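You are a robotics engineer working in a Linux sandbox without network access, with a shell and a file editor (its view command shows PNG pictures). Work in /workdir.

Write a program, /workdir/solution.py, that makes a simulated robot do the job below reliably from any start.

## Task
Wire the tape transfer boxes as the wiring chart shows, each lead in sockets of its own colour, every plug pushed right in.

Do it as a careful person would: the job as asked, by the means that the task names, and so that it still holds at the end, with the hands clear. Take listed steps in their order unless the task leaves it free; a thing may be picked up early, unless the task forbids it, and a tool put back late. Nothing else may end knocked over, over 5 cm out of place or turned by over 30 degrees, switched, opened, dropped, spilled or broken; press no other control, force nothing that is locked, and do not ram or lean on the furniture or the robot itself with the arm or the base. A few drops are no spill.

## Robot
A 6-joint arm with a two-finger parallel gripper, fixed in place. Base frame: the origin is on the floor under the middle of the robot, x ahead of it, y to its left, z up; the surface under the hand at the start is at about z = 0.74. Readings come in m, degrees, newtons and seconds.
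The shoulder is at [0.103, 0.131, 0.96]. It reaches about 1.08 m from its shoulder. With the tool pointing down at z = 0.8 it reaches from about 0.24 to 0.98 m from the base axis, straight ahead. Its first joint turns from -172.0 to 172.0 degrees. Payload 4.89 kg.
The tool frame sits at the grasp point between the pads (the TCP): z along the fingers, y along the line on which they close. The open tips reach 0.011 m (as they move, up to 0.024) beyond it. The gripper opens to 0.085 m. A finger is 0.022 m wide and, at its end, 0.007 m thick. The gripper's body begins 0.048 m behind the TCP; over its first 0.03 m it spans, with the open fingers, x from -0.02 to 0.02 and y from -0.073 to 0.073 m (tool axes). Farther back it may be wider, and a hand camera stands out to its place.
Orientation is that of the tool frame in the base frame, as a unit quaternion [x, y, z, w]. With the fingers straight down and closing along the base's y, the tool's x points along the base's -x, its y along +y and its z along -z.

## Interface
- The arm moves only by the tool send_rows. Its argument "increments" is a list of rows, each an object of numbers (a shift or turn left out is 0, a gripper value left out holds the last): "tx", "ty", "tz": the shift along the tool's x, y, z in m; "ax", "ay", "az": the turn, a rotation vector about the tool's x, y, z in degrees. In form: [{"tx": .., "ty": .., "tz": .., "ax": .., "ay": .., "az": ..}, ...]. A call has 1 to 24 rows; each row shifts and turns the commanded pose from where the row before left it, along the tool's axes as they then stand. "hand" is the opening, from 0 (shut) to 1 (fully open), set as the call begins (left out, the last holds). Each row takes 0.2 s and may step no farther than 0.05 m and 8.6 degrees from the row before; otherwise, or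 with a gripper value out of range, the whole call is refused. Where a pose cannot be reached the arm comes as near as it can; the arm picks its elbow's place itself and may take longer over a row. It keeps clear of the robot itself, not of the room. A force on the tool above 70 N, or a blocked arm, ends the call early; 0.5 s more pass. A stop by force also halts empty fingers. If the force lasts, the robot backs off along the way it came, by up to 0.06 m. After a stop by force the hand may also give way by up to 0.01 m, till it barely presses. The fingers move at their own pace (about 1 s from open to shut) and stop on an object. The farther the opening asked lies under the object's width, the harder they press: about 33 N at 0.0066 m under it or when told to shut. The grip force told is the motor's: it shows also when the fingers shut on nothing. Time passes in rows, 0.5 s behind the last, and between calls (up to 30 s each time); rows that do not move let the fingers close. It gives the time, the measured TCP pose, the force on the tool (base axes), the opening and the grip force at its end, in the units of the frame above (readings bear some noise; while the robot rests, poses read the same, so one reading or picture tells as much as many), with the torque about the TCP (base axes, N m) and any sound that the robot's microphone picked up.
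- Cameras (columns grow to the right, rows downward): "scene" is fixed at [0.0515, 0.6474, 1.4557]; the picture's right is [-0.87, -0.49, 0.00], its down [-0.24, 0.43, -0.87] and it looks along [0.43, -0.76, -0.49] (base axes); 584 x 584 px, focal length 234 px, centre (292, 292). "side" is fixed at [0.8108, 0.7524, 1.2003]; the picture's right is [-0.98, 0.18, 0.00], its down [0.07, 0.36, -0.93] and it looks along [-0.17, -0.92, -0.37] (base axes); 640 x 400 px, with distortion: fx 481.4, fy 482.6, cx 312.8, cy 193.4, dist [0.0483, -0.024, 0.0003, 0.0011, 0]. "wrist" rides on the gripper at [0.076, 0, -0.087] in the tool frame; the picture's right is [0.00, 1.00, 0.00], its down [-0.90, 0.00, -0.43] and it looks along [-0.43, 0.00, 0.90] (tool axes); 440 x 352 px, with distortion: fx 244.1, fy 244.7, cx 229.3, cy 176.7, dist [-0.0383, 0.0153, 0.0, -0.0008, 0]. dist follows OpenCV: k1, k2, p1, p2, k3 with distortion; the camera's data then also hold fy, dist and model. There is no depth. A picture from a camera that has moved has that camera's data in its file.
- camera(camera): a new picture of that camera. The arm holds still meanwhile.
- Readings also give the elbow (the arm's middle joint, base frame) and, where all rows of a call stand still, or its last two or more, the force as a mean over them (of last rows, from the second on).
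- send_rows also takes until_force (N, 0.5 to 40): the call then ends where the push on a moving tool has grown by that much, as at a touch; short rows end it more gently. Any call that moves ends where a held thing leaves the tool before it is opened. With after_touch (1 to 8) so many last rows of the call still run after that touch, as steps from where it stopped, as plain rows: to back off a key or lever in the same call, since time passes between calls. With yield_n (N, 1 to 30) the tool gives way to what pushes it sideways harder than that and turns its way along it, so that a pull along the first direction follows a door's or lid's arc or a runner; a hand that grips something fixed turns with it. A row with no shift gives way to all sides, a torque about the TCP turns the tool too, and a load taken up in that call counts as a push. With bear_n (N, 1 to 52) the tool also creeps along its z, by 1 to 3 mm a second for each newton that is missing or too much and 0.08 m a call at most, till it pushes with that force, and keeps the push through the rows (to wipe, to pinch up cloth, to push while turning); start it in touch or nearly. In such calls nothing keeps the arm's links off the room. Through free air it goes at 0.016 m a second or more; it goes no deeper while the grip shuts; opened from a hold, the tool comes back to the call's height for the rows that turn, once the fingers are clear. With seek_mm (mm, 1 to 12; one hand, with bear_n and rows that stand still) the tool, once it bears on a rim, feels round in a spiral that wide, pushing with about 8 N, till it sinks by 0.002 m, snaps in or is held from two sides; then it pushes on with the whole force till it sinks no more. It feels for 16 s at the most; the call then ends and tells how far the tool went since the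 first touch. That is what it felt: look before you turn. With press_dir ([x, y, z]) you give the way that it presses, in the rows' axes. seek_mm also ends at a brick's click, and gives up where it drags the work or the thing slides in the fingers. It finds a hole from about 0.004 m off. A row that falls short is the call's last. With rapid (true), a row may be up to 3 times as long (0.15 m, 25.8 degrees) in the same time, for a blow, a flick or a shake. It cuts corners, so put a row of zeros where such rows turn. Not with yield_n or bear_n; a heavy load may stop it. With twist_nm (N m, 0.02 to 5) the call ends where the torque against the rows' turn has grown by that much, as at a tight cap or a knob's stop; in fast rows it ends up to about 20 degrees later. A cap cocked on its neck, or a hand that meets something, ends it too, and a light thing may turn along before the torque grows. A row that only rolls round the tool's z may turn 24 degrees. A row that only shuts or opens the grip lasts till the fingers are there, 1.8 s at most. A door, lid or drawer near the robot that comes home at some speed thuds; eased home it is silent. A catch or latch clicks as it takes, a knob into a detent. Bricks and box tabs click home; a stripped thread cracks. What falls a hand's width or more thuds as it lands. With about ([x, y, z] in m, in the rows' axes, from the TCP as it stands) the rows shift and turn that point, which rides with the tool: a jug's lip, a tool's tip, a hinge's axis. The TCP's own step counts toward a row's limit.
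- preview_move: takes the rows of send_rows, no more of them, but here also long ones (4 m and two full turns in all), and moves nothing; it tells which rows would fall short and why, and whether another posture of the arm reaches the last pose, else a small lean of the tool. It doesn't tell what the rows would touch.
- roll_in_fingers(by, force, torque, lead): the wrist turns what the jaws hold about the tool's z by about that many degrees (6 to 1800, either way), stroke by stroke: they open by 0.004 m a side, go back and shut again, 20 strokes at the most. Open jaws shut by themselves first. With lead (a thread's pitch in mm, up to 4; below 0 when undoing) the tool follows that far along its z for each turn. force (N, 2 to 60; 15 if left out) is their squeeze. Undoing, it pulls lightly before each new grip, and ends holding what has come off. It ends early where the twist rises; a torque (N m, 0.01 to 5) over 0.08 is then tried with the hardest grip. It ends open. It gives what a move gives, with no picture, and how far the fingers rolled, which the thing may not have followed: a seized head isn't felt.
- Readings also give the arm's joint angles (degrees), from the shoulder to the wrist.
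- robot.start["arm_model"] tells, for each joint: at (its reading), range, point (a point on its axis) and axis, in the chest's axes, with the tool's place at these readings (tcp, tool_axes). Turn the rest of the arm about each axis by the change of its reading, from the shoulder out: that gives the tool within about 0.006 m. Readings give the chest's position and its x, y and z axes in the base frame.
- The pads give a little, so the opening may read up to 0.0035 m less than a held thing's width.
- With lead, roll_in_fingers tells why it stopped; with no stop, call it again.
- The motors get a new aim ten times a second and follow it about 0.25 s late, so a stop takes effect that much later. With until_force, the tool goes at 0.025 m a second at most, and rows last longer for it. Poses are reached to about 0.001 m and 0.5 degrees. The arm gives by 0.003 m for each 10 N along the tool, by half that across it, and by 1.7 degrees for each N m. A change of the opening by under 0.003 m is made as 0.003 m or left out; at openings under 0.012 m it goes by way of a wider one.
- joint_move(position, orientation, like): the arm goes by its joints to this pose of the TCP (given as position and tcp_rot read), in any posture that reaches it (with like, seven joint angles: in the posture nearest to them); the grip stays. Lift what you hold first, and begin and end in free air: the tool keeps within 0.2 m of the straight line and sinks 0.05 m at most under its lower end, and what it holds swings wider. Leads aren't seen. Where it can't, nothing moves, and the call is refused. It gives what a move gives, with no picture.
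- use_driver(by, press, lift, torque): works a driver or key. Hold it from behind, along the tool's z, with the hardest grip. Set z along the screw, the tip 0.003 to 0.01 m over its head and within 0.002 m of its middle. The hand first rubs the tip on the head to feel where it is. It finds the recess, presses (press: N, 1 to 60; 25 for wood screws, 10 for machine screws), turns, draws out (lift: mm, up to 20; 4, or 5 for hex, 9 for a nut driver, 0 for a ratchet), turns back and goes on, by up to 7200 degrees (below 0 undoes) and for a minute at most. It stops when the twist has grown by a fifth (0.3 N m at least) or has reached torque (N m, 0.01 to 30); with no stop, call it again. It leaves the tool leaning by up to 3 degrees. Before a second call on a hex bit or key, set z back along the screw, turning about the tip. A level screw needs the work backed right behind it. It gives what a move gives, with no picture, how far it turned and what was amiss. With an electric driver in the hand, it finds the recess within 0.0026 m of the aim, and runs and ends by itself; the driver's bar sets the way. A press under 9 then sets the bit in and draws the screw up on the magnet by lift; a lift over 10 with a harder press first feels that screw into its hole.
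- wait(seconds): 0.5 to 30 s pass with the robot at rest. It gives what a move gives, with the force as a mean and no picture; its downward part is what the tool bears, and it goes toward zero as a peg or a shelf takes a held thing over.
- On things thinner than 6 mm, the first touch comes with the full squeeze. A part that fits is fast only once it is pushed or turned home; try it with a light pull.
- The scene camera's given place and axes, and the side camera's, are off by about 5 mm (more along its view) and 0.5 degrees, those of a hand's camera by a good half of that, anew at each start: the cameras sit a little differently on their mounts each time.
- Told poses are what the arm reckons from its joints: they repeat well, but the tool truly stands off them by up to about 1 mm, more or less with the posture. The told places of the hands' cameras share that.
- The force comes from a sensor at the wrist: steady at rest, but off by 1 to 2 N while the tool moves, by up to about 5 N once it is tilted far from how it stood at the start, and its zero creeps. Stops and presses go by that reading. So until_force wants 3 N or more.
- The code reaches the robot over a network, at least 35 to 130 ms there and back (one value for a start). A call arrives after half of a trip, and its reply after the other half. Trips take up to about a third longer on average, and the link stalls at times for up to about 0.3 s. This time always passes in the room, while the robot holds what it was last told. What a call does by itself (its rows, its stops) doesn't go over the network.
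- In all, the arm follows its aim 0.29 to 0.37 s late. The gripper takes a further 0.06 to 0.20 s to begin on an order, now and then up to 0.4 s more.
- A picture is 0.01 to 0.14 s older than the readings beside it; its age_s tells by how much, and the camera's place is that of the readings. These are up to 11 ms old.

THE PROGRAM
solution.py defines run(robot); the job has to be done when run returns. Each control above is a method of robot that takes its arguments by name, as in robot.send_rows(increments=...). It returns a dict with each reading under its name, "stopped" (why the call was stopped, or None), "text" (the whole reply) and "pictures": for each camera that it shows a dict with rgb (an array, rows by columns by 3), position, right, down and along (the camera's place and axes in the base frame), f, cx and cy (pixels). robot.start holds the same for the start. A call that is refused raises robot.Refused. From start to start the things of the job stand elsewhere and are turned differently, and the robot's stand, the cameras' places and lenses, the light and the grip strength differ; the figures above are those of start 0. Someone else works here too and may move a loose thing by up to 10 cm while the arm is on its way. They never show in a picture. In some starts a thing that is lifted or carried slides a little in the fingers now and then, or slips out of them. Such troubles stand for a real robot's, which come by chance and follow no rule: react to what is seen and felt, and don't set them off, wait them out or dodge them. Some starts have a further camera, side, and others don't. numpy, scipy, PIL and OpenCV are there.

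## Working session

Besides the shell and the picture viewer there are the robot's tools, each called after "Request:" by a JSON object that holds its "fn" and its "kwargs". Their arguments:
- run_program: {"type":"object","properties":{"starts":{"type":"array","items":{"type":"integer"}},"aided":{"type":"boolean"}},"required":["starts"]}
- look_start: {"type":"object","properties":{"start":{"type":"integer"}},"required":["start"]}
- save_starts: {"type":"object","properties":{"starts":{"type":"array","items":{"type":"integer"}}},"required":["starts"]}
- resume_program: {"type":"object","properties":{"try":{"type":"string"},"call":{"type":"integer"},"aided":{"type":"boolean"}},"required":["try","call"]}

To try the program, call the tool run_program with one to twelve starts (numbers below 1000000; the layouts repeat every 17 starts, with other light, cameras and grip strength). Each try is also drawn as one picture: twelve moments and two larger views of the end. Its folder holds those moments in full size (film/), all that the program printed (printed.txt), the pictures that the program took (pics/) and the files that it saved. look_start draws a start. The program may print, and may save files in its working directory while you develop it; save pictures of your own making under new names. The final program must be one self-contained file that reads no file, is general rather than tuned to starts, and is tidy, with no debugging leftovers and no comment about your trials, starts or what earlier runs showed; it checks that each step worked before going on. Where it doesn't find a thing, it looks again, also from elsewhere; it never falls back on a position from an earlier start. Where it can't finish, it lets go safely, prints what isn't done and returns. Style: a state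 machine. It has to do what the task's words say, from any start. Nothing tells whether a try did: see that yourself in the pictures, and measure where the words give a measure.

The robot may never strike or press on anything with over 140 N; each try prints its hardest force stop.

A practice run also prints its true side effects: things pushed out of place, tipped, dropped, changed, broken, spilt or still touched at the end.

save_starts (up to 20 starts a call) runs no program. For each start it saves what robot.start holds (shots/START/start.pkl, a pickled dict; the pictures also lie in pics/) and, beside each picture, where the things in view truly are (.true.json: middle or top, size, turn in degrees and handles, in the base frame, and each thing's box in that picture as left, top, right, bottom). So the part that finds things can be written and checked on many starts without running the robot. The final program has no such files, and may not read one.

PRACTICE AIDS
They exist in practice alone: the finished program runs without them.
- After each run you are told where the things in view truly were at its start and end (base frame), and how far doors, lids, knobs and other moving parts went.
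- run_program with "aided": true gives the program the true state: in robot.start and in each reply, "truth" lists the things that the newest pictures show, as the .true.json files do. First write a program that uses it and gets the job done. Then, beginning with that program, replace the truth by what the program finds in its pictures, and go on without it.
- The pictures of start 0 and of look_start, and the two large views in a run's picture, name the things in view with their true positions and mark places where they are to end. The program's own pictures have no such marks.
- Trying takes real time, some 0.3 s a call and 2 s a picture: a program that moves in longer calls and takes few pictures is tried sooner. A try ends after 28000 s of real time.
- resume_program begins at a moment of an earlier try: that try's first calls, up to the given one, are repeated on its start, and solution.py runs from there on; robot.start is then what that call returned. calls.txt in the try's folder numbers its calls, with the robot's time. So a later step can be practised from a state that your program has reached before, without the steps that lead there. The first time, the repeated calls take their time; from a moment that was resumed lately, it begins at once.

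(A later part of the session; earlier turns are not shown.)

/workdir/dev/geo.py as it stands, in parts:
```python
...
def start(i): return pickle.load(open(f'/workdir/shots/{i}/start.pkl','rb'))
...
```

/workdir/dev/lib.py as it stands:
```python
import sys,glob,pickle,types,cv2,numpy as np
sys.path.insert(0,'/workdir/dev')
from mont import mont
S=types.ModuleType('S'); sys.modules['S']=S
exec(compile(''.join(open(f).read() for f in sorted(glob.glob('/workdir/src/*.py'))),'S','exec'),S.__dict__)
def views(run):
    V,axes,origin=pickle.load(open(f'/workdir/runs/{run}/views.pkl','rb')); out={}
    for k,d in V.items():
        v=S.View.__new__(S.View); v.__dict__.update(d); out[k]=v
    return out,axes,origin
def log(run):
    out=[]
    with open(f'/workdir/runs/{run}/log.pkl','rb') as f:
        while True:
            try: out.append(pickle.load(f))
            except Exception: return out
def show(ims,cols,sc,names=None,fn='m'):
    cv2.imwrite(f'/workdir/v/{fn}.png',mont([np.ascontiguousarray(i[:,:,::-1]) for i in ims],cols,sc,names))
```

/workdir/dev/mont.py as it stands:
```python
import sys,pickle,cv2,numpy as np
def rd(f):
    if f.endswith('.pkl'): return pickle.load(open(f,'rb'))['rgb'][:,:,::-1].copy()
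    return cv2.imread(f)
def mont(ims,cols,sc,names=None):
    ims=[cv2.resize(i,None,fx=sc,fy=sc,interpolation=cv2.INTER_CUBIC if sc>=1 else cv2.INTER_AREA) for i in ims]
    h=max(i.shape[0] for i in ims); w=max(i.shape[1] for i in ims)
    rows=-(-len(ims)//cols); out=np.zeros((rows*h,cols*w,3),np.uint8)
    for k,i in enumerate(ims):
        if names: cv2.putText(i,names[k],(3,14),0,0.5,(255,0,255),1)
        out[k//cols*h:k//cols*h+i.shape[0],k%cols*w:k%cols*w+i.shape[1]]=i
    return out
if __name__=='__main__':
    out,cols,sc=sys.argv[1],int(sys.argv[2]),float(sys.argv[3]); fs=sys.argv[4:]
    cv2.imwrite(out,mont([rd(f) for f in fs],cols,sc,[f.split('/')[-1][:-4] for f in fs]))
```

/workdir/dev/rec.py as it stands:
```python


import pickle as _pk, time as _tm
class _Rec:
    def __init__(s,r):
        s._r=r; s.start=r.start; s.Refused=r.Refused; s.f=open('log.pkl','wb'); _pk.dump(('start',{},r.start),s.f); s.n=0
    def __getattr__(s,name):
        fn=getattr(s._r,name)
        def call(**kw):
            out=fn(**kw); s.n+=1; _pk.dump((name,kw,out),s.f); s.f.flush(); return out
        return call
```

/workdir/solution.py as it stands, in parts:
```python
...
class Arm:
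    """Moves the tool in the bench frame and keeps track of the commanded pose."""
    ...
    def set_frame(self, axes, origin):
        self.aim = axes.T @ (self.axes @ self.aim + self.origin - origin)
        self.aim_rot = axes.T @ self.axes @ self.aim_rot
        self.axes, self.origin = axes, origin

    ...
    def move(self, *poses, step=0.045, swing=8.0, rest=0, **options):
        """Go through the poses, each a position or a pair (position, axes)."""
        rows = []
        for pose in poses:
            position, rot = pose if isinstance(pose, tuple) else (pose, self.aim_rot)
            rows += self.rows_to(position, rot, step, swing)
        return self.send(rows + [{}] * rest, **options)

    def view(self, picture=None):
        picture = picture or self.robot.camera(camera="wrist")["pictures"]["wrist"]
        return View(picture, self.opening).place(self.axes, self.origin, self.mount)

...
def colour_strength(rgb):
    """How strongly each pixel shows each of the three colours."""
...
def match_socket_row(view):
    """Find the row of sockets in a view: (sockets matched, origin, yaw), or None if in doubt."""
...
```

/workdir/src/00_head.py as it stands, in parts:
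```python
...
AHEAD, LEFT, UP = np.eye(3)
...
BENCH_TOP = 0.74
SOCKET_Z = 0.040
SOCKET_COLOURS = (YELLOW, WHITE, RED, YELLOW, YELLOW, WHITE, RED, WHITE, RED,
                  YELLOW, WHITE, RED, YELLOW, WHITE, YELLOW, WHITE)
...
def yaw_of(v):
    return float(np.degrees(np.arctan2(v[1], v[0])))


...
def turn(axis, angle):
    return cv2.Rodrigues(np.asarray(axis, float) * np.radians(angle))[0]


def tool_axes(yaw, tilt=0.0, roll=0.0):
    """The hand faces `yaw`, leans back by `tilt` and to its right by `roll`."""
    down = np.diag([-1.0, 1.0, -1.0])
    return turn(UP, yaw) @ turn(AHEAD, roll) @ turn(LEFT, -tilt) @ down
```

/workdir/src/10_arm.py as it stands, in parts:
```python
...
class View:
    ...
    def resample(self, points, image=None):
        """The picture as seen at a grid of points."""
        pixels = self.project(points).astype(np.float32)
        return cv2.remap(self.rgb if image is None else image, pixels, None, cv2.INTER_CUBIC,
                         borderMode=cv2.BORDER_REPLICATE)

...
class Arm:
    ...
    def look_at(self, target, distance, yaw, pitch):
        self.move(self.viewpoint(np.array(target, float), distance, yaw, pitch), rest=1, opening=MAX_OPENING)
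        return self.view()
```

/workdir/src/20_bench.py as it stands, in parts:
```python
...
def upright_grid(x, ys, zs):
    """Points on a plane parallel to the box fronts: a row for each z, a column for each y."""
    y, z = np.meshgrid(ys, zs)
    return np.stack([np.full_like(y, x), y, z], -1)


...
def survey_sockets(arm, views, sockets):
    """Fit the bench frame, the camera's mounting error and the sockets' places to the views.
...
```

View /workdir/v/m.png

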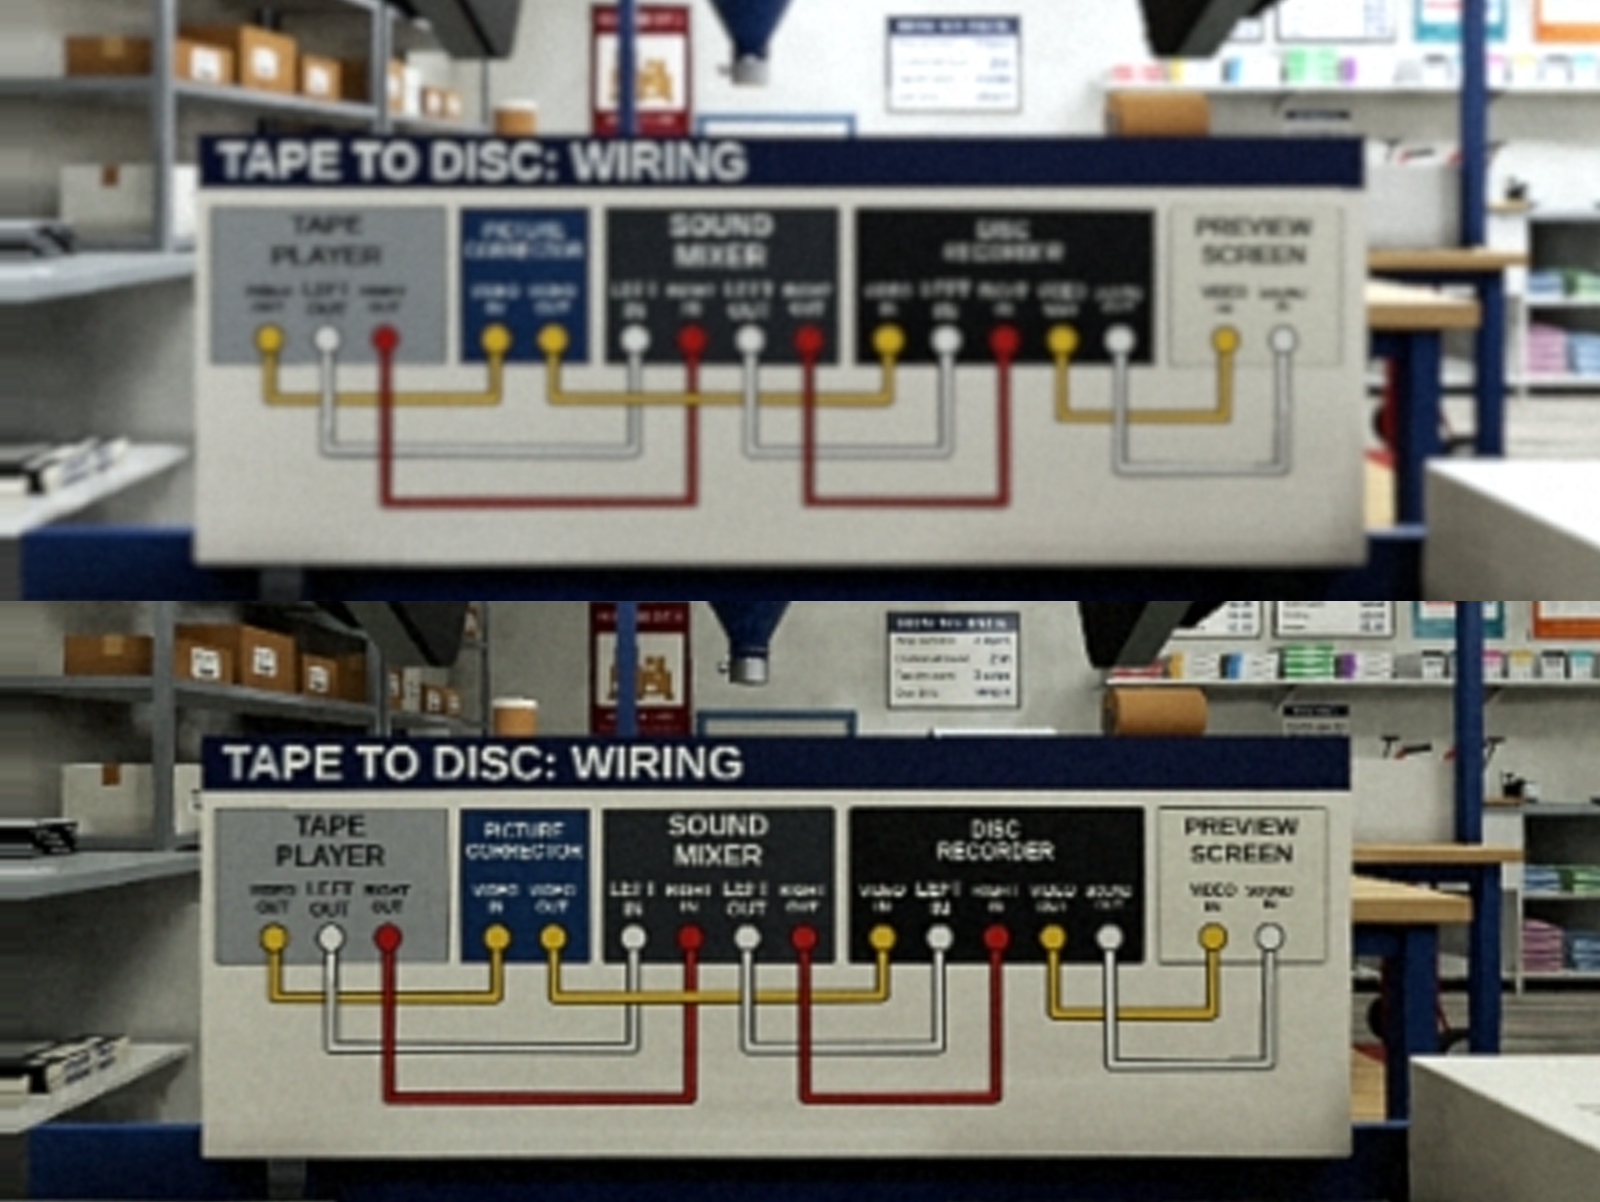

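```bash
cd /workdir/src; cat > 30_chart.py <<'EOF'


# ---------------------------------------------------------------- the wiring chart

def shifted(image, columns):
    out = np.zeros_like(image)
    out[:, :image.shape[1] - columns] = image[:, columns:]
    return out


def read_chart(view):
    """The pairs of sockets that the chart joins, or None if it can't be read.

    The chart draws the socket row to scale, and a line that drops from each socket's dot,
    runs across and rises to its partner. It is read at a pixel to the millimetre.
    """
    chart = view.resample(upright_grid(CHART_X, np.arange(0.55, -0.35, -0.001), np.arange(0.36, 0.08, -0.001)))
    dot = cv2.getStructuringElement(cv2.MORPH_ELLIPSE, (7, 7))
    dots = {}
    for colour, strength in colour_strength(chart).items():
        solid = cv2.morphologyEx(strength, cv2.MORPH_OPEN, dot)
        dots[colour] = np.sqrt(np.maximum(cv2.GaussianBlur(solid, (0, 0), 3) - cv2.GaussianBlur(solid, (0, 0), 8), 0))
    best = (0.0, None, None)
    for scale in np.arange(520, 800, 2):
        offsets = np.round((SOCKET_Y[0] - SOCKET_Y) * scale).astype(int)
        fit = sum(shifted(dots[colour], offset) for colour, offset in zip(SOCKET_COLOURS, offsets))[:-110]
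        row, first = np.unravel_index(np.argmax(fit), fit.shape)
        if fit[row, first] > best[0] and first + offsets[-1] < fit.shape[1]:
            best = (fit[row, first], row, first + offsets)
    _, row, columns = best
    if row is None or sum(dots[colour][row, at] > 2 for colour, at in zip(SOCKET_COLOURS, columns)) < 14:
        return None

    blue = cv2.GaussianBlur(chart[..., 2].astype(np.float32), (0, 0), 0.7)
    paper = cv2.morphologyEx(blue, cv2.MORPH_CLOSE, np.ones((15, 15)))
    ink = cv2.dilate(1 - blue / (paper + 1), np.ones((7, 7)))[row + 22:] > 0.11
    depths = [int(np.argmin(ink[:, at])) - 6 for at in columns]
    pairs = [(i, j) for i, j in itertools.combinations(range(len(columns)), 2)
             if SOCKET_COLOURS[i] == SOCKET_COLOURS[j] and min(depths[i], depths[j]) >= 0
             and abs(depths[i] - depths[j]) <= 4 and ink[(depths[i] + depths[j]) // 2, columns[i]:columns[j]].all()]
    return pairs if sorted(k for pair in pairs for k in pair) == list(range(len(columns))) else None
EOF
sed -i 's/^SOCKET_Z = 0.040/CHART_X = 0.135\nSOCKET_Z = 0.040/' 00_head.py
cd ../dev; python3 -c "
from lib import *
import time
for r in ['008_start13','008_start5','008_start0']:
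    V,_,_=views(r); t=time.time(); print(S.read_chart(V['chart']),time.time()-t)
"
cd /workdir; cat >> dev/rec.py <<'EOF'
_lf=open('log.txt','w')
def print(*a,**k):
    _lf.write(' '.join(map(str,a))+'\n'); _lf.flush()
EOF
cat src/*.py dev/rec.py > solution.py; cat >> solution.py <<'EOF'
def run(robot):
    robot=_Rec(robot); arm=Arm(robot)
    fit=match_socket_row(arm.view(robot.start['pictures']['wrist']))
    home=arm.position
    for yaw in (0,-50,50,-100,100):
        if fit: break
        arm.move((home,tool_axes(yaw,20))); fit=match_socket_row(arm.view()); print('look',yaw,fit)
    print(fit)
    arm.set_frame(turn(UP,fit[2]),np.r_[fit[1],BENCH_TOP])
    V={}
    def look(name,t,dist,yaw,pitch):
        V[name]=arm.look_at(t,dist,yaw,pitch); print(name,np.round(arm.position,3),np.round((arm.position-arm.aim)*1000,1),arm.reply['joint angles'],arm.reply['time'],arm.reply['stopped'])
    for k,(y,yaw,pitch,dist) in enumerate([(0.42,25,50,0.22),(0.33,-15,62,0.2),(0.18,25,42,0.22),(0.03,-25,55,0.2),(-0.13,25,60,0.22),(-0.22,-20,45,0.22)]):
        look(f's{k}',(0,y,0.05),dist,yaw,pitch)
    s=np.c_[np.zeros(16),SOCKET_Y,np.full(16,0.04)]
    for it in range(2): s,n=survey_sockets(arm,list(V.values()),s)
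    print('cal',arm.origin,yaw_of(arm.axes[:,0]),np.degrees(arm.mount[:3]),arm.mount[3:]*1000,n)
    look('chart',(0.135,0.11,0.26),0.39,0,86); print('chart',read_chart(V['chart']))
    for k,y in enumerate([-0.28,-0.10,0.08,0.26,0.44]):
        look(f't{k}',(-0.08,y,0),0.38,0,14)
    for k,y in enumerate([0.3,0.24,-0.12,-0.18]):
        look(f'c{k}',(-0.07,y,0),0.2,0,25)
    _pk.dump(({k:v.__dict__ for k,v in V.items()},arm.axes,arm.origin),open('views.pkl','wb'))
EOF
```

```text
[(0, 3), (1, 5), (2, 6), (4, 9), (7, 10), (8, 11), (12, 14), (13, 15)] 0.19245171546936035
[(0, 3), (1, 5), (2, 6), (4, 9), (7, 10), (8, 11), (12, 14), (13, 15)] 0.18727612495422363
[(0, 3), (1, 5), (2, 6), (4, 9), (7, 10), (8, 11), (12, 14), (13, 15)] 0.1789872646331787
```

Request:
{"fn": "run_program", "kwargs": {"starts": [3,7,8,11,16,15], "aided": true}}

```text
start 3: the program ran to its end; ended at 36 s after 32 calls; force stops 0; side effects: none; picture: runs/009_start3/film.png
truly, at the start (base frame, m): yellow lead middle [0.786, 0.23, 0.744]; yellow plug middle [0.911, 0.208, 0.746], turned -113.0 degrees; yellow plug middle [0.9, 0.177, 0.746], turned -102.0 degrees; white lead middle [0.685, 0.071, 0.744]; white plug middle [0.801, 0.02, 0.746], turned -124.0 degrees; white plug middle [0.775, -0.019, 0.746], turned -126.0 degrees; red lead middle [0.834, 0.145, 0.743]; red plug middle [0.946, 0.072, 0.746], turned -128.0 degrees; red plug middle [0.907, 0.048, 0.746], turned -130.0 degrees; yellow lead middle [0.639, 0.079, 0.745]; yellow plug middle [0.683, -0.033, 0.746], turned -167.0 degrees; yellow plug middle [0.642, -0.054, 0.746], turned -169.0 degrees; white lead middle [0.492, -0.213, 0.742]; white plug middle [0.613, -0.253, 0.746], turned -119.0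 degrees; white plug middle [0.59, -0.295, 0.746], turned -119.0 degrees; red lead middle [0.619, -0.067, 0.742]
truly, at the end (base frame, m): yellow lead middle [0.786, 0.23, 0.744]; yellow plug middle [0.911, 0.208, 0.746], turned -113.0 degrees; yellow plug middle [0.9, 0.177, 0.746], turned -102.0 degrees; white lead middle [0.685, 0.071, 0.744]; white plug middle [0.801, 0.02, 0.746], turned -124.0 degrees; white plug middle [0.775, -0.019, 0.746], turned -126.0 degrees; red lead middle [0.834, 0.145, 0.743]; red plug middle [0.946, 0.072, 0.746], turned -128.0 degrees; red plug middle [0.907, 0.048, 0.746], turned -130.0 degrees; yellow lead middle [0.639, 0.079, 0.745]; yellow plug middle [0.683, -0.033, 0.746], turned -167.0 degrees; yellow plug middle [0.642, -0.054, 0.746], turned -169.0 degrees; white lead middle [0.492, -0.213, 0.742]; white plug middle [0.613, -0.253, 0.746], turned -119.0 degrees; white plug middle [0.59, -0.295, 0.746], turned -119.0 degrees; red lead middle [0.619, -0.067, 0.742]

start 7: the program ran to its end; ended at 35 s after 32 calls; force stops 0; side effects: none; picture: runs/009_start7/film.png
truly, at the start (base frame, m): yellow lead middle [0.802, 0.281, 0.742]; yellow plug middle [0.926, 0.252, 0.746], turned -114.0 degrees; yellow plug middle [0.907, 0.208, 0.746], turned -114.0 degrees; white lead middle [0.714, 0.094, 0.742]; white plug middle [0.832, 0.045, 0.746], turned -123.0 degrees; white plug middle [0.805, 0.005, 0.746], turned -123.0 degrees; red lead middle [0.787, 0.162, 0.742]; red plug middle [0.907, 0.118, 0.746], turned -121.0 degrees; red plug middle [0.883, 0.077, 0.746], turned -121.0 degrees; yellow lead middle [0.616, 0.098, 0.742]; yellow plug middle [0.712, 0.004, 0.746], turned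 -139.0 degrees; yellow plug middle [0.665, -0.011, 0.746], turned -143.0 degrees; white lead middle [0.466, -0.128, 0.744]; white plug middle [0.598, -0.128, 0.746], turned -98.0 degrees; white plug middle [0.58, -0.173, 0.746], turned -101.0 degrees; red lead middle [0.576, -0.017, 0.742]
truly, at the end (base frame, m): yellow lead middle [0.802, 0.281, 0.742]; yellow plug middle [0.926, 0.252, 0.746], turned -114.0 degrees; yellow plug middle [0.907, 0.208, 0.746], turned -114.0 degrees; white lead middle [0.714, 0.094, 0.742]; white plug middle [0.832, 0.045, 0.746], turned -123.0 degrees; white plug middle [0.805, 0.005, 0.746], turned -123.0 degrees; red lead middle [0.787, 0.162, 0.742]; red plug middle [0.907, 0.118, 0.746], turned -121.0 degrees; red plug middle [0.883, 0.077, 0.746], turned -121.0 degrees; yellow lead middle [0.616, 0.098, 0.742]; yellow plug middle [0.712, 0.004, 0.746], turned -139.0 degrees; yellow plug middle [0.665, -0.011, 0.746], turned -143.0 degrees; white lead middle [0.466, -0.128, 0.744]; white plug middle [0.598, -0.128, 0.746], turned -98.0 degrees; white plug middle [0.58, -0.173, 0.746], turned -101.0 degrees; red lead middle [0.576, -0.017, 0.742]

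start 8: the program ran to its end; ended at 37 s after 32 calls; force stops 0; side effects: none; picture: runs/009_start8/film.png
truly, at the start (base frame, m): yellow lead middle [0.902, 0.13, 0.742]; yellow plug middle [1.026, 0.098, 0.746], turned -115.0 degrees; yellow plug middle [1.005, 0.055, 0.746], turned -115.0 degrees; white lead middle [0.716, 0.068, 0.744]; white plug middle [0.817, -0.019, 0.746], turned -136.0 degrees; white plug middle [0.774, -0.035, 0.746], turned -132.0 degrees; red lead middle [0.761, 0.129, 0.742]; red plug middle [0.883, 0.092, 0.746], turned -118.0 degrees; red plug middle [0.861, 0.049, 0.746], turned -118.0 degrees; yellow lead middle [0.67, 0.038, 0.743]; yellow plug middle [0.722, -0.078, 0.746], turned -165.0 degrees; yellow plug middle [0.663, -0.092, 0.746], turned -174.0 degrees; white lead middle [0.544, -0.143, 0.742]; white plug middle [0.637, -0.23, 0.746], turned -144.0 degrees; white plug middle [0.598, -0.258, 0.746], turned -144.0 degrees; red lead middle [0.667, -0.103, 0.744]
truly, at the end (base frame, m): yellow lead middle [0.902, 0.13, 0.742]; yellow plug middle [1.026, 0.098, 0.746], turned -115.0 degrees; yellow plug middle [1.005, 0.055, 0.746], turned -115.0 degrees; white lead middle [0.716, 0.068, 0.744]; white plug middle [0.817, -0.019, 0.746], turned -136.0 degrees; white plug middle [0.774, -0.035, 0.746], turned -132.0 degrees; red lead middle [0.761, 0.129, 0.742]; red plug middle [0.883, 0.092, 0.746], turned -118.0 degrees; red plug middle [0.861, 0.049, 0.746], turned -118.0 degrees; yellow lead middle [0.67, 0.038, 0.743]; yellow plug middle [0.722, -0.078, 0.746], turned -165.0 degrees; yellow plug middle [0.663, -0.092, 0.746], turned -174.0 degrees; white lead middle [0.544, -0.143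, 0.742]; white plug middle [0.637, -0.23, 0.746], turned -144.0 degrees; white plug middle [0.598, -0.258, 0.746], turned -144.0 degrees; red lead middle [0.667, -0.103, 0.744]

start 11: the program ran to its end; ended at 36 s after 32 calls; force stops 0; side effects: none; picture: runs/009_start11/film.png
truly, at the start (base frame, m): yellow lead middle [0.825, 0.115, 0.741]; yellow plug middle [0.951, 0.097, 0.746], turned -109.0 degrees; yellow plug middle [0.935, 0.052, 0.746], turned -109.0 degrees; white lead middle [0.787, -0.099, 0.742]; white plug middle [0.896, -0.165, 0.746], turned -132.0 degrees; white plug middle [0.863, -0.201, 0.746], turned -132.0 degrees; red lead middle [0.825, -0.025, 0.742]; red plug middle [0.944, -0.073, 0.746], turned -123.0 degrees; red plug middle [0.918, -0.113, 0.746], turned -123.0 degrees; yellow lead middle [0.714, -0.16, 0.744]; yellow plug middle [0.828, -0.218, 0.746], turned -122.0 degrees; yellow plug middle [0.798, -0.253, 0.746], turned -129.0 degrees; white lead middle [0.632, -0.286, 0.742]; white plug middle [0.685, -0.402, 0.746], turned -166.0 degrees; white plug middle [0.638, -0.413, 0.746], turned -166.0 degrees; red lead middle [0.658, -0.154, 0.742]
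truly, at the end (base frame, m): yellow lead middle [0.825, 0.115, 0.741]; yellow plug middle [0.951, 0.097, 0.746], turned -109.0 degrees; yellow plug middle [0.935, 0.052, 0.746], turned -109.0 degrees; white lead middle [0.787, -0.099, 0.742]; white plug middle [0.896, -0.165, 0.746], turned -132.0 degrees; white plug middle [0.863, -0.201, 0.746], turned -132.0 degrees; red lead middle [0.825, -0.025, 0.742]; red plug middle [0.944, -0.073, 0.746], turned -123.0 degrees; red plug middle [0.918, -0.113, 0.746], turned -123.0 degrees; yellow lead middle [0.714, -0.16, 0.744]; yellow plug middle [0.828, -0.218, 0.746], turned -122.0 degrees; yellow plug middle [0.798, -0.253, 0.746], turned -129.0 degrees; white lead middle [0.632, -0.286, 0.742]; white plug middle [0.685, -0.402, 0.746], turned -166.0 degrees; white plug middle [0.638, -0.413, 0.746], turned -166.0 degrees; red lead middle [0.658, -0.154, 0.742]

start 16: the program ran to its end; ended at 35 s after 32 calls; force stops 0; side effects: none; picture: runs/009_start16/film.png
truly, at the start (base frame, m): yellow lead middle [0.795, 0.206, 0.742]; yellow plug middle [0.858, 0.095, 0.746], turned -161.0 degrees; yellow plug middle [0.813, 0.079, 0.746], turned -161.0 degrees; white lead middle [0.592, -0.008, 0.742]; white plug middle [0.684, -0.1, 0.746], turned -142.0 degrees; white plug middle [0.642, -0.123, 0.746], turned -146.0 degrees; red lead middle [0.819, 0.022, 0.742]; red plug middle [0.939, -0.028, 0.746], turned -128.0 degrees; red plug middle [0.909, -0.066, 0.746], turned -128.0 degrees; yellow lead middle [0.649, -0.107, 0.745]; yellow plug middle [0.761, -0.163, 0.746], turned -125.0 degrees; yellow plug middle [0.733, -0.203, 0.746], turned -125.0 degrees; white lead middle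 [0.492, -0.274, 0.742]; white plug middle [0.6, -0.341, 0.746], turned -133.0 degrees; white plug middle [0.568, -0.376, 0.746], turned -133.0 degrees; red lead middle [0.566, -0.132, 0.742]
truly, at the end (base frame, m): yellow lead middle [0.795, 0.206, 0.742]; yellow plug middle [0.858, 0.095, 0.746], turned -161.0 degrees; yellow plug middle [0.813, 0.079, 0.746], turned -161.0 degrees; white lead middle [0.592, -0.008, 0.742]; white plug middle [0.684, -0.1, 0.746], turned -142.0 degrees; white plug middle [0.642, -0.123, 0.746], turned -146.0 degrees; red lead middle [0.819, 0.022, 0.742]; red plug middle [0.939, -0.028, 0.746], turned -128.0 degrees; red plug middle [0.909, -0.066, 0.746], turned -128.0 degrees; yellow lead middle [0.649, -0.107, 0.745]; yellow plug middle [0.761, -0.163, 0.746], turned -125.0 degrees; yellow plug middle [0.733, -0.203, 0.746], turned -125.0 degrees; white lead middle [0.492, -0.274, 0.742]; white plug middle [0.6, -0.341, 0.746], turned -133.0 degrees; white plug middle [0.568, -0.376, 0.746], turned -133.0 degrees; red lead middle [0.566, -0.132, 0.742]

start 15: the program ran to its end; ended at 39 s after 32 calls; force stops 0; side effects: none; picture: runs/009_start15/film.png
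truly, at the start (base frame, m): yellow lead middle [0.801, 0.145, 0.742]; yellow plug middle [0.898, 0.062, 0.746], turned -142.0 degrees; yellow plug middle [0.86, 0.032, 0.746], turned -142.0 degrees; white lead middle [0.578, -0.012, 0.742]; white plug middle [0.677, -0.091, 0.746], turned -140.0 degrees; white plug middle [0.641, -0.123, 0.746], turned -140.0 degrees; red lead middle [0.718, 0.083, 0.742]; red plug middle [0.823, 0.011, 0.746], turned -135.0 degrees; red plug middle [0.789, -0.022, 0.746], turned -135.0 degrees; yellow lead middle [0.614, -0.152, 0.743]; yellow plug middle [0.735, -0.188, 0.746], turned -117.0 degrees; yellow plug middle [0.716, -0.231, 0.746], turned -124.0 degrees; white lead middle [0.486, -0.247, 0.742]; white plug middle [0.576, -0.338, 0.746], turned -146.0 degrees; white plug middle [0.536, -0.364, 0.746], turned -146.0 degrees; red lead middle [0.581, -0.181, 0.745]
truly, at the end (base frame, m): yellow lead middle [0.801, 0.145, 0.742]; yellow plug middle [0.898, 0.062, 0.746], turned -142.0 degrees; yellow plug middle [0.86, 0.032, 0.746], turned -142.0 degrees; white lead middle [0.578, -0.012, 0.742]; white plug middle [0.677, -0.091, 0.746], turned -140.0 degrees; white plug middle [0.641, -0.123, 0.746], turned -140.0 degrees; red lead middle [0.718, 0.083, 0.742]; red plug middle [0.823, 0.011, 0.746], turned -135.0 degrees; red plug middle [0.789, -0.022, 0.746], turned -135.0 degrees; yellow lead middle [0.614, -0.152, 0.743]; yellow plug middle [0.735, -0.188, 0.746], turned -117.0 degrees; yellow plug middle [0.716, -0.231, 0.746], turned -124.0 degrees; white lead middle [0.486, -0.247, 0.742]; white plug middle [0.576, -0.338, 0.746], turned -146.0 degrees; white plug middle [0.536, -0.364, 0.746], turned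 -146.0 degrees; red lead middle [0.581, -0.181, 0.745]
```

```bash
cd /workdir; ls; ls src dev runs; cat src/00_head.py src/10_arm.py
```

```text
dev
pics
runs
shots
solution.py
src
start0
v
dev:
geo.py
kin.py
lib.py
loc.py
m1.py
mont.py
mot.py
poses0.pkl
rec.py
t_cal.py

runs:
002_start0
003_start0
004_start0
005_start0
006_start0
007_start0
008_start0
008_start13
008_start5
009_start11
009_start15
009_start16
009_start3
009_start7
009_start8

src:
00_head.py
10_arm.py
20_bench.py
30_chart.py
"""Wire the tape transfer boxes as the wiring chart shows.

All planning is done in the bench frame: x into the boxes (0 on their fronts),
y to the left along them, z up from the bench top. Lengths are in metres and
angles in degrees.
"""
import itertools
from dataclasses import dataclass, field

import cv2
import numpy as np
from scipy import ndimage
from scipy.optimize import least_squares, minimize
from scipy.spatial import cKDTree
from scipy.spatial.transform import Rotation

AHEAD, LEFT, UP = np.eye(3)
YELLOW, WHITE, RED = COLOURS = ("yellow", "white", "red")

# The row of boxes: sockets from left to right, and their places along the row.
BENCH_TOP = 0.74
CHART_X = 0.135
SOCKET_Z = 0.040
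SOCKET_COLOURS = (YELLOW, WHITE, RED, YELLOW, YELLOW, WHITE, RED, WHITE, RED,
                  YELLOW, WHITE, RED, YELLOW, WHITE, YELLOW, WHITE)
SOCKET_Y = np.array([471, 427, 383, 299, 255, 193, 149, 105, 61,
                     0, -44, -88, -132, -176, -256, -300]) / 1000

# The hand, in the tool frame.
MAX_OPENING = 0.085
CAMERA_AT = np.array([0.076, 0.0, -0.087])
CAMERA_PITCH = 25.5


def unit(v):
    return v / np.maximum(np.linalg.norm(v, axis=-1, keepdims=True), 1e-12)


def heading(yaw):
    return np.array([np.cos(np.radians(yaw)), np.sin(np.radians(yaw)), 0.0])


def yaw_of(v):
    return float(np.degrees(np.arctan2(v[1], v[0])))


def wrap(angle):
    return (angle + 180.0) % 360.0 - 180.0


def turn(axis, angle):
    return cv2.Rodrigues(np.asarray(axis, float) * np.radians(angle))[0]


def tool_axes(yaw, tilt=0.0, roll=0.0):
    """The hand faces `yaw`, leans back by `tilt` and to its right by `roll`."""
    down = np.diag([-1.0, 1.0, -1.0])
    return turn(UP, yaw) @ turn(AHEAD, roll) @ turn(LEFT, -tilt) @ down


# ---------------------------------------------------------------- arm and camera

class Kinematics:
    """Tells which poses (base frame) the arm reaches."""

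    def __init__(self, start):
        model = start["arm_model"]
        axes, origin = np.array(start["chest axes"]).T, np.array(start["chest position"])
        self.home, self.limits = np.radians(model["at"]), np.radians(model["range"])
        self.points = np.array(model["point"]) @ axes.T + origin
        self.axes = np.array(model["axis"]) @ axes.T
        self.tcp = axes @ model["tcp"] + origin
        self.tool = axes @ np.array(model["tool_axes"]).T

    def forward(self, joints):
        rot, shift, axes, points = np.eye(3), np.zeros(3), [], []
        for axis, point, angle in zip(self.axes, self.points, joints - self.home):
            axes.append(rot @ axis)
            points.append(rot @ point + shift)
            step = cv2.Rodrigues(axis * angle)[0]
            shift, rot = shift + rot @ (point - step @ point), rot @ step
        return rot @ self.tcp + shift, rot @ self.tool, np.array(axes), np.array(points)

    def elbow_bend(self, position, rot):
        """The elbow's bend at this pose, or 0 if the pose is out of reach."""
        joints = self.home.copy()
        for _ in range(30):
            tcp, tool, axes, points = self.forward(joints)
            error = np.r_[position - tcp, 0.3 * cv2.Rodrigues(rot @ tool.T)[0].ravel()]
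            if np.linalg.norm(error) < 3e-4:
                return float(np.degrees(joints[3]))
            jac = np.r_[np.cross(axes, tcp - points).T, 0.3 * axes.T]
            step = jac.T @ np.linalg.solve(jac @ jac.T + 1e-4 * np.eye(6), error)
            joints = np.clip(joints + step * min(1.0, 0.4 / np.abs(step).max()), *self.limits.T)
        return 0.0


class View:
    """A wrist picture with its camera's pose in the bench frame."""

    def __init__(self, picture, opening):
        self.rgb, self.opening = np.ascontiguousarray(picture["rgb"]), opening
        self.told_centre = np.array(picture["position"], float)
        u, _, vt = np.linalg.svd(np.array([picture[k] for k in ("right", "down", "along")], float))
        self.told_rot = u @ vt
        self.focal = np.array([picture["f"], picture.get("fy", picture["f"])], float)
        self.principal = np.array([picture["cx"], picture["cy"]], float)
        self.dist = np.array(picture.get("dist", np.zeros(5)), float)
        self.rot, self.centre = self.told_rot, self.told_centre

    def place(self, axes, origin, mount):
        """Express the pose in the frame (axes, origin), with the mount's error taken out."""
        self.rot = cv2.Rodrigues(mount[:3])[0] @ self.told_rot @ axes
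        self.centre = axes.T @ (self.told_centre + mount[3:] @ self.told_rot - origin)
        return self

    def pixels(self, local):
        """Pixels of points that are given in the camera's own frame."""
        depth = np.maximum(local[..., 2], 1e-3)
        x, y = np.clip(local[..., 0] / depth, -2, 2), np.clip(local[..., 1] / depth, -2, 2)
        k1, k2, p1, p2, k3 = self.dist
        r2 = x * x + y * y
        gain = 1 + r2 * (k1 + r2 * (k2 + r2 * k3))
        return np.stack([x * gain + 2 * p1 * x * y + p2 * (r2 + 2 * x * x),
                         y * gain + p1 * (r2 + 2 * y * y) + 2 * p2 * x * y], -1) * self.focal + self.principal

    def project(self, points):
        return self.pixels((np.asarray(points) - self.centre) @ self.rot.T)

    def clear(self, pixels):
        """Which pixels lie in the picture and are not hidden by the open fingers."""
        u, v = np.moveaxis(pixels, -1, 0)
        height, width = self.rgb.shape[:2]
        x, y = np.moveaxis((pixels - self.principal) / self.focal, -1, 0)
        x = np.abs(x)
        hidden = (y > 0.13) & (x > 0.30) & (x < 0.52 + 0.75 * (y - 0.13)) | (y > 0.38) & (x > 0.30) | (y > 0.64)
        return (u > 1) & (v > 1) & (u < width - 2) & (v < height - 2) & ~hidden

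    def resample(self, points, image=None):
        """The picture as seen at a grid of points."""
        pixels = self.project(points).astype(np.float32)
        return cv2.remap(self.rgb if image is None else image, pixels, None, cv2.INTER_CUBIC,
                         borderMode=cv2.BORDER_REPLICATE)

    def on_plane(self, pixels, axis, level):
        """Where the pixels' rays meet the plane on which coordinate `axis` is `level`."""
        matrix = np.eye(3)
        matrix[[0, 1], [0, 1]], matrix[:2, 2] = self.focal, self.principal
        flat = cv2.undistortPoints(np.asarray(pixels, float).reshape(-1, 1, 2), matrix, self.dist)
        rays = np.c_[flat[:, 0], np.ones(len(flat))] @ self.rot
        return self.centre + rays * ((level - self.centre[axis]) / rays[:, axis])[:, None]


class Arm:
    """Moves the tool in the bench frame and keeps track of the commanded pose."""

    def __init__(self, robot):
        self.robot, self.reply = robot, robot.start
        self.kinematics = Kinematics(robot.start)
        self.axes, self.origin = np.eye(3), np.array([0.0, 0.0, BENCH_TOP])
        self.mount = np.zeros(6)
        self.sync()

    @property
    def position(self):
        return self.axes.T @ (np.array(self.reply["position"]) - self.origin)

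    @property
    def rot(self):
        return self.axes.T @ Rotation.from_quat(self.reply["tcp_rot"]).as_matrix()

    @property
    def force(self):
        return self.axes.T @ np.array(self.reply.get("mean force", self.reply["contact_force"]))

    @property
    def opening(self):
        return self.reply["opening"]

    def sync(self):
        self.aim, self.aim_rot = self.position, self.rot

    def set_frame(self, axes, origin):
        self.aim = axes.T @ (self.axes @ self.aim + self.origin - origin)
        self.aim_rot = axes.T @ self.axes @ self.aim_rot
        self.axes, self.origin = axes, origin

    def bend(self, position, rot):
        return self.kinematics.elbow_bend(self.axes @ position + self.origin, self.axes @ rot)

    def rows_to(self, position, rot, step, swing):
        """Rows of a straight move from the commanded pose, which they advance."""
        twist = Rotation.from_matrix(self.aim_rot.T @ rot).as_rotvec(degrees=True)
        count = int(np.ceil(max(np.linalg.norm(position - self.aim) / step, np.linalg.norm(twist) / swing, 1e-9)))
        rows = []
        for i in range(count):
            axes = self.aim_rot @ Rotation.from_rotvec(twist * i / count, degrees=True).as_matrix()
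            values = np.r_[axes.T @ (position - self.aim), twist] / count
            rows.append(dict(zip(("tx", "ty", "tz", "ax", "ay", "az"), map(float, values))))
        self.aim, self.aim_rot = np.array(position, float), rot
        return rows

    def send(self, rows, opening=None, **options):
        """Run the rows; True if nothing stopped them."""
        if opening is not None:
            options["hand"] = float(np.clip(opening / MAX_OPENING, 0, 1))
        for first in range(0, len(rows), 24):
            self.reply = self.robot.send_rows(increments=rows[first:first + 24], **options)
            if self.reply["stopped"]:
                self.sync()
                return False
        return True

    def move(self, *poses, step=0.045, swing=8.0, rest=0, **options):
        """Go through the poses, each a position or a pair (position, axes)."""
        rows = []
        for pose in poses:
            position, rot = pose if isinstance(pose, tuple) else (pose, self.aim_rot)
            rows += self.rows_to(position, rot, step, swing)
        return self.send(rows + [{}] * rest, **options)

    def view(self, picture=None):
        picture = picture or self.robot.camera(camera="wrist")["pictures"]["wrist"]
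        return View(picture, self.opening).place(self.axes, self.origin, self.mount)

    def viewpoint(self, target, distance, yaw, pitch):
        """A pose whose camera looks at `target`, `pitch` off the vertical.

        Where that is out of reach, the camera looks slantwise from the robot's side.
        """
        outward = np.sign(target[1] + (self.axes.T @ self.origin)[1])
        for slant in range(0, 60, 5):
            rot = turn(AHEAD, outward * slant) @ tool_axes(yaw, pitch - CAMERA_PITCH)
            position = target - distance * (rot @ turn(LEFT, -CAMERA_PITCH) @ UP) - rot @ CAMERA_AT
            if self.bend(position, rot) > 22:
                break
        return position, rot

    def look_at(self, target, distance, yaw, pitch):
        self.move(self.viewpoint(np.array(target, float), distance, yaw, pitch), rest=1, opening=MAX_OPENING)
        return self.view()
```

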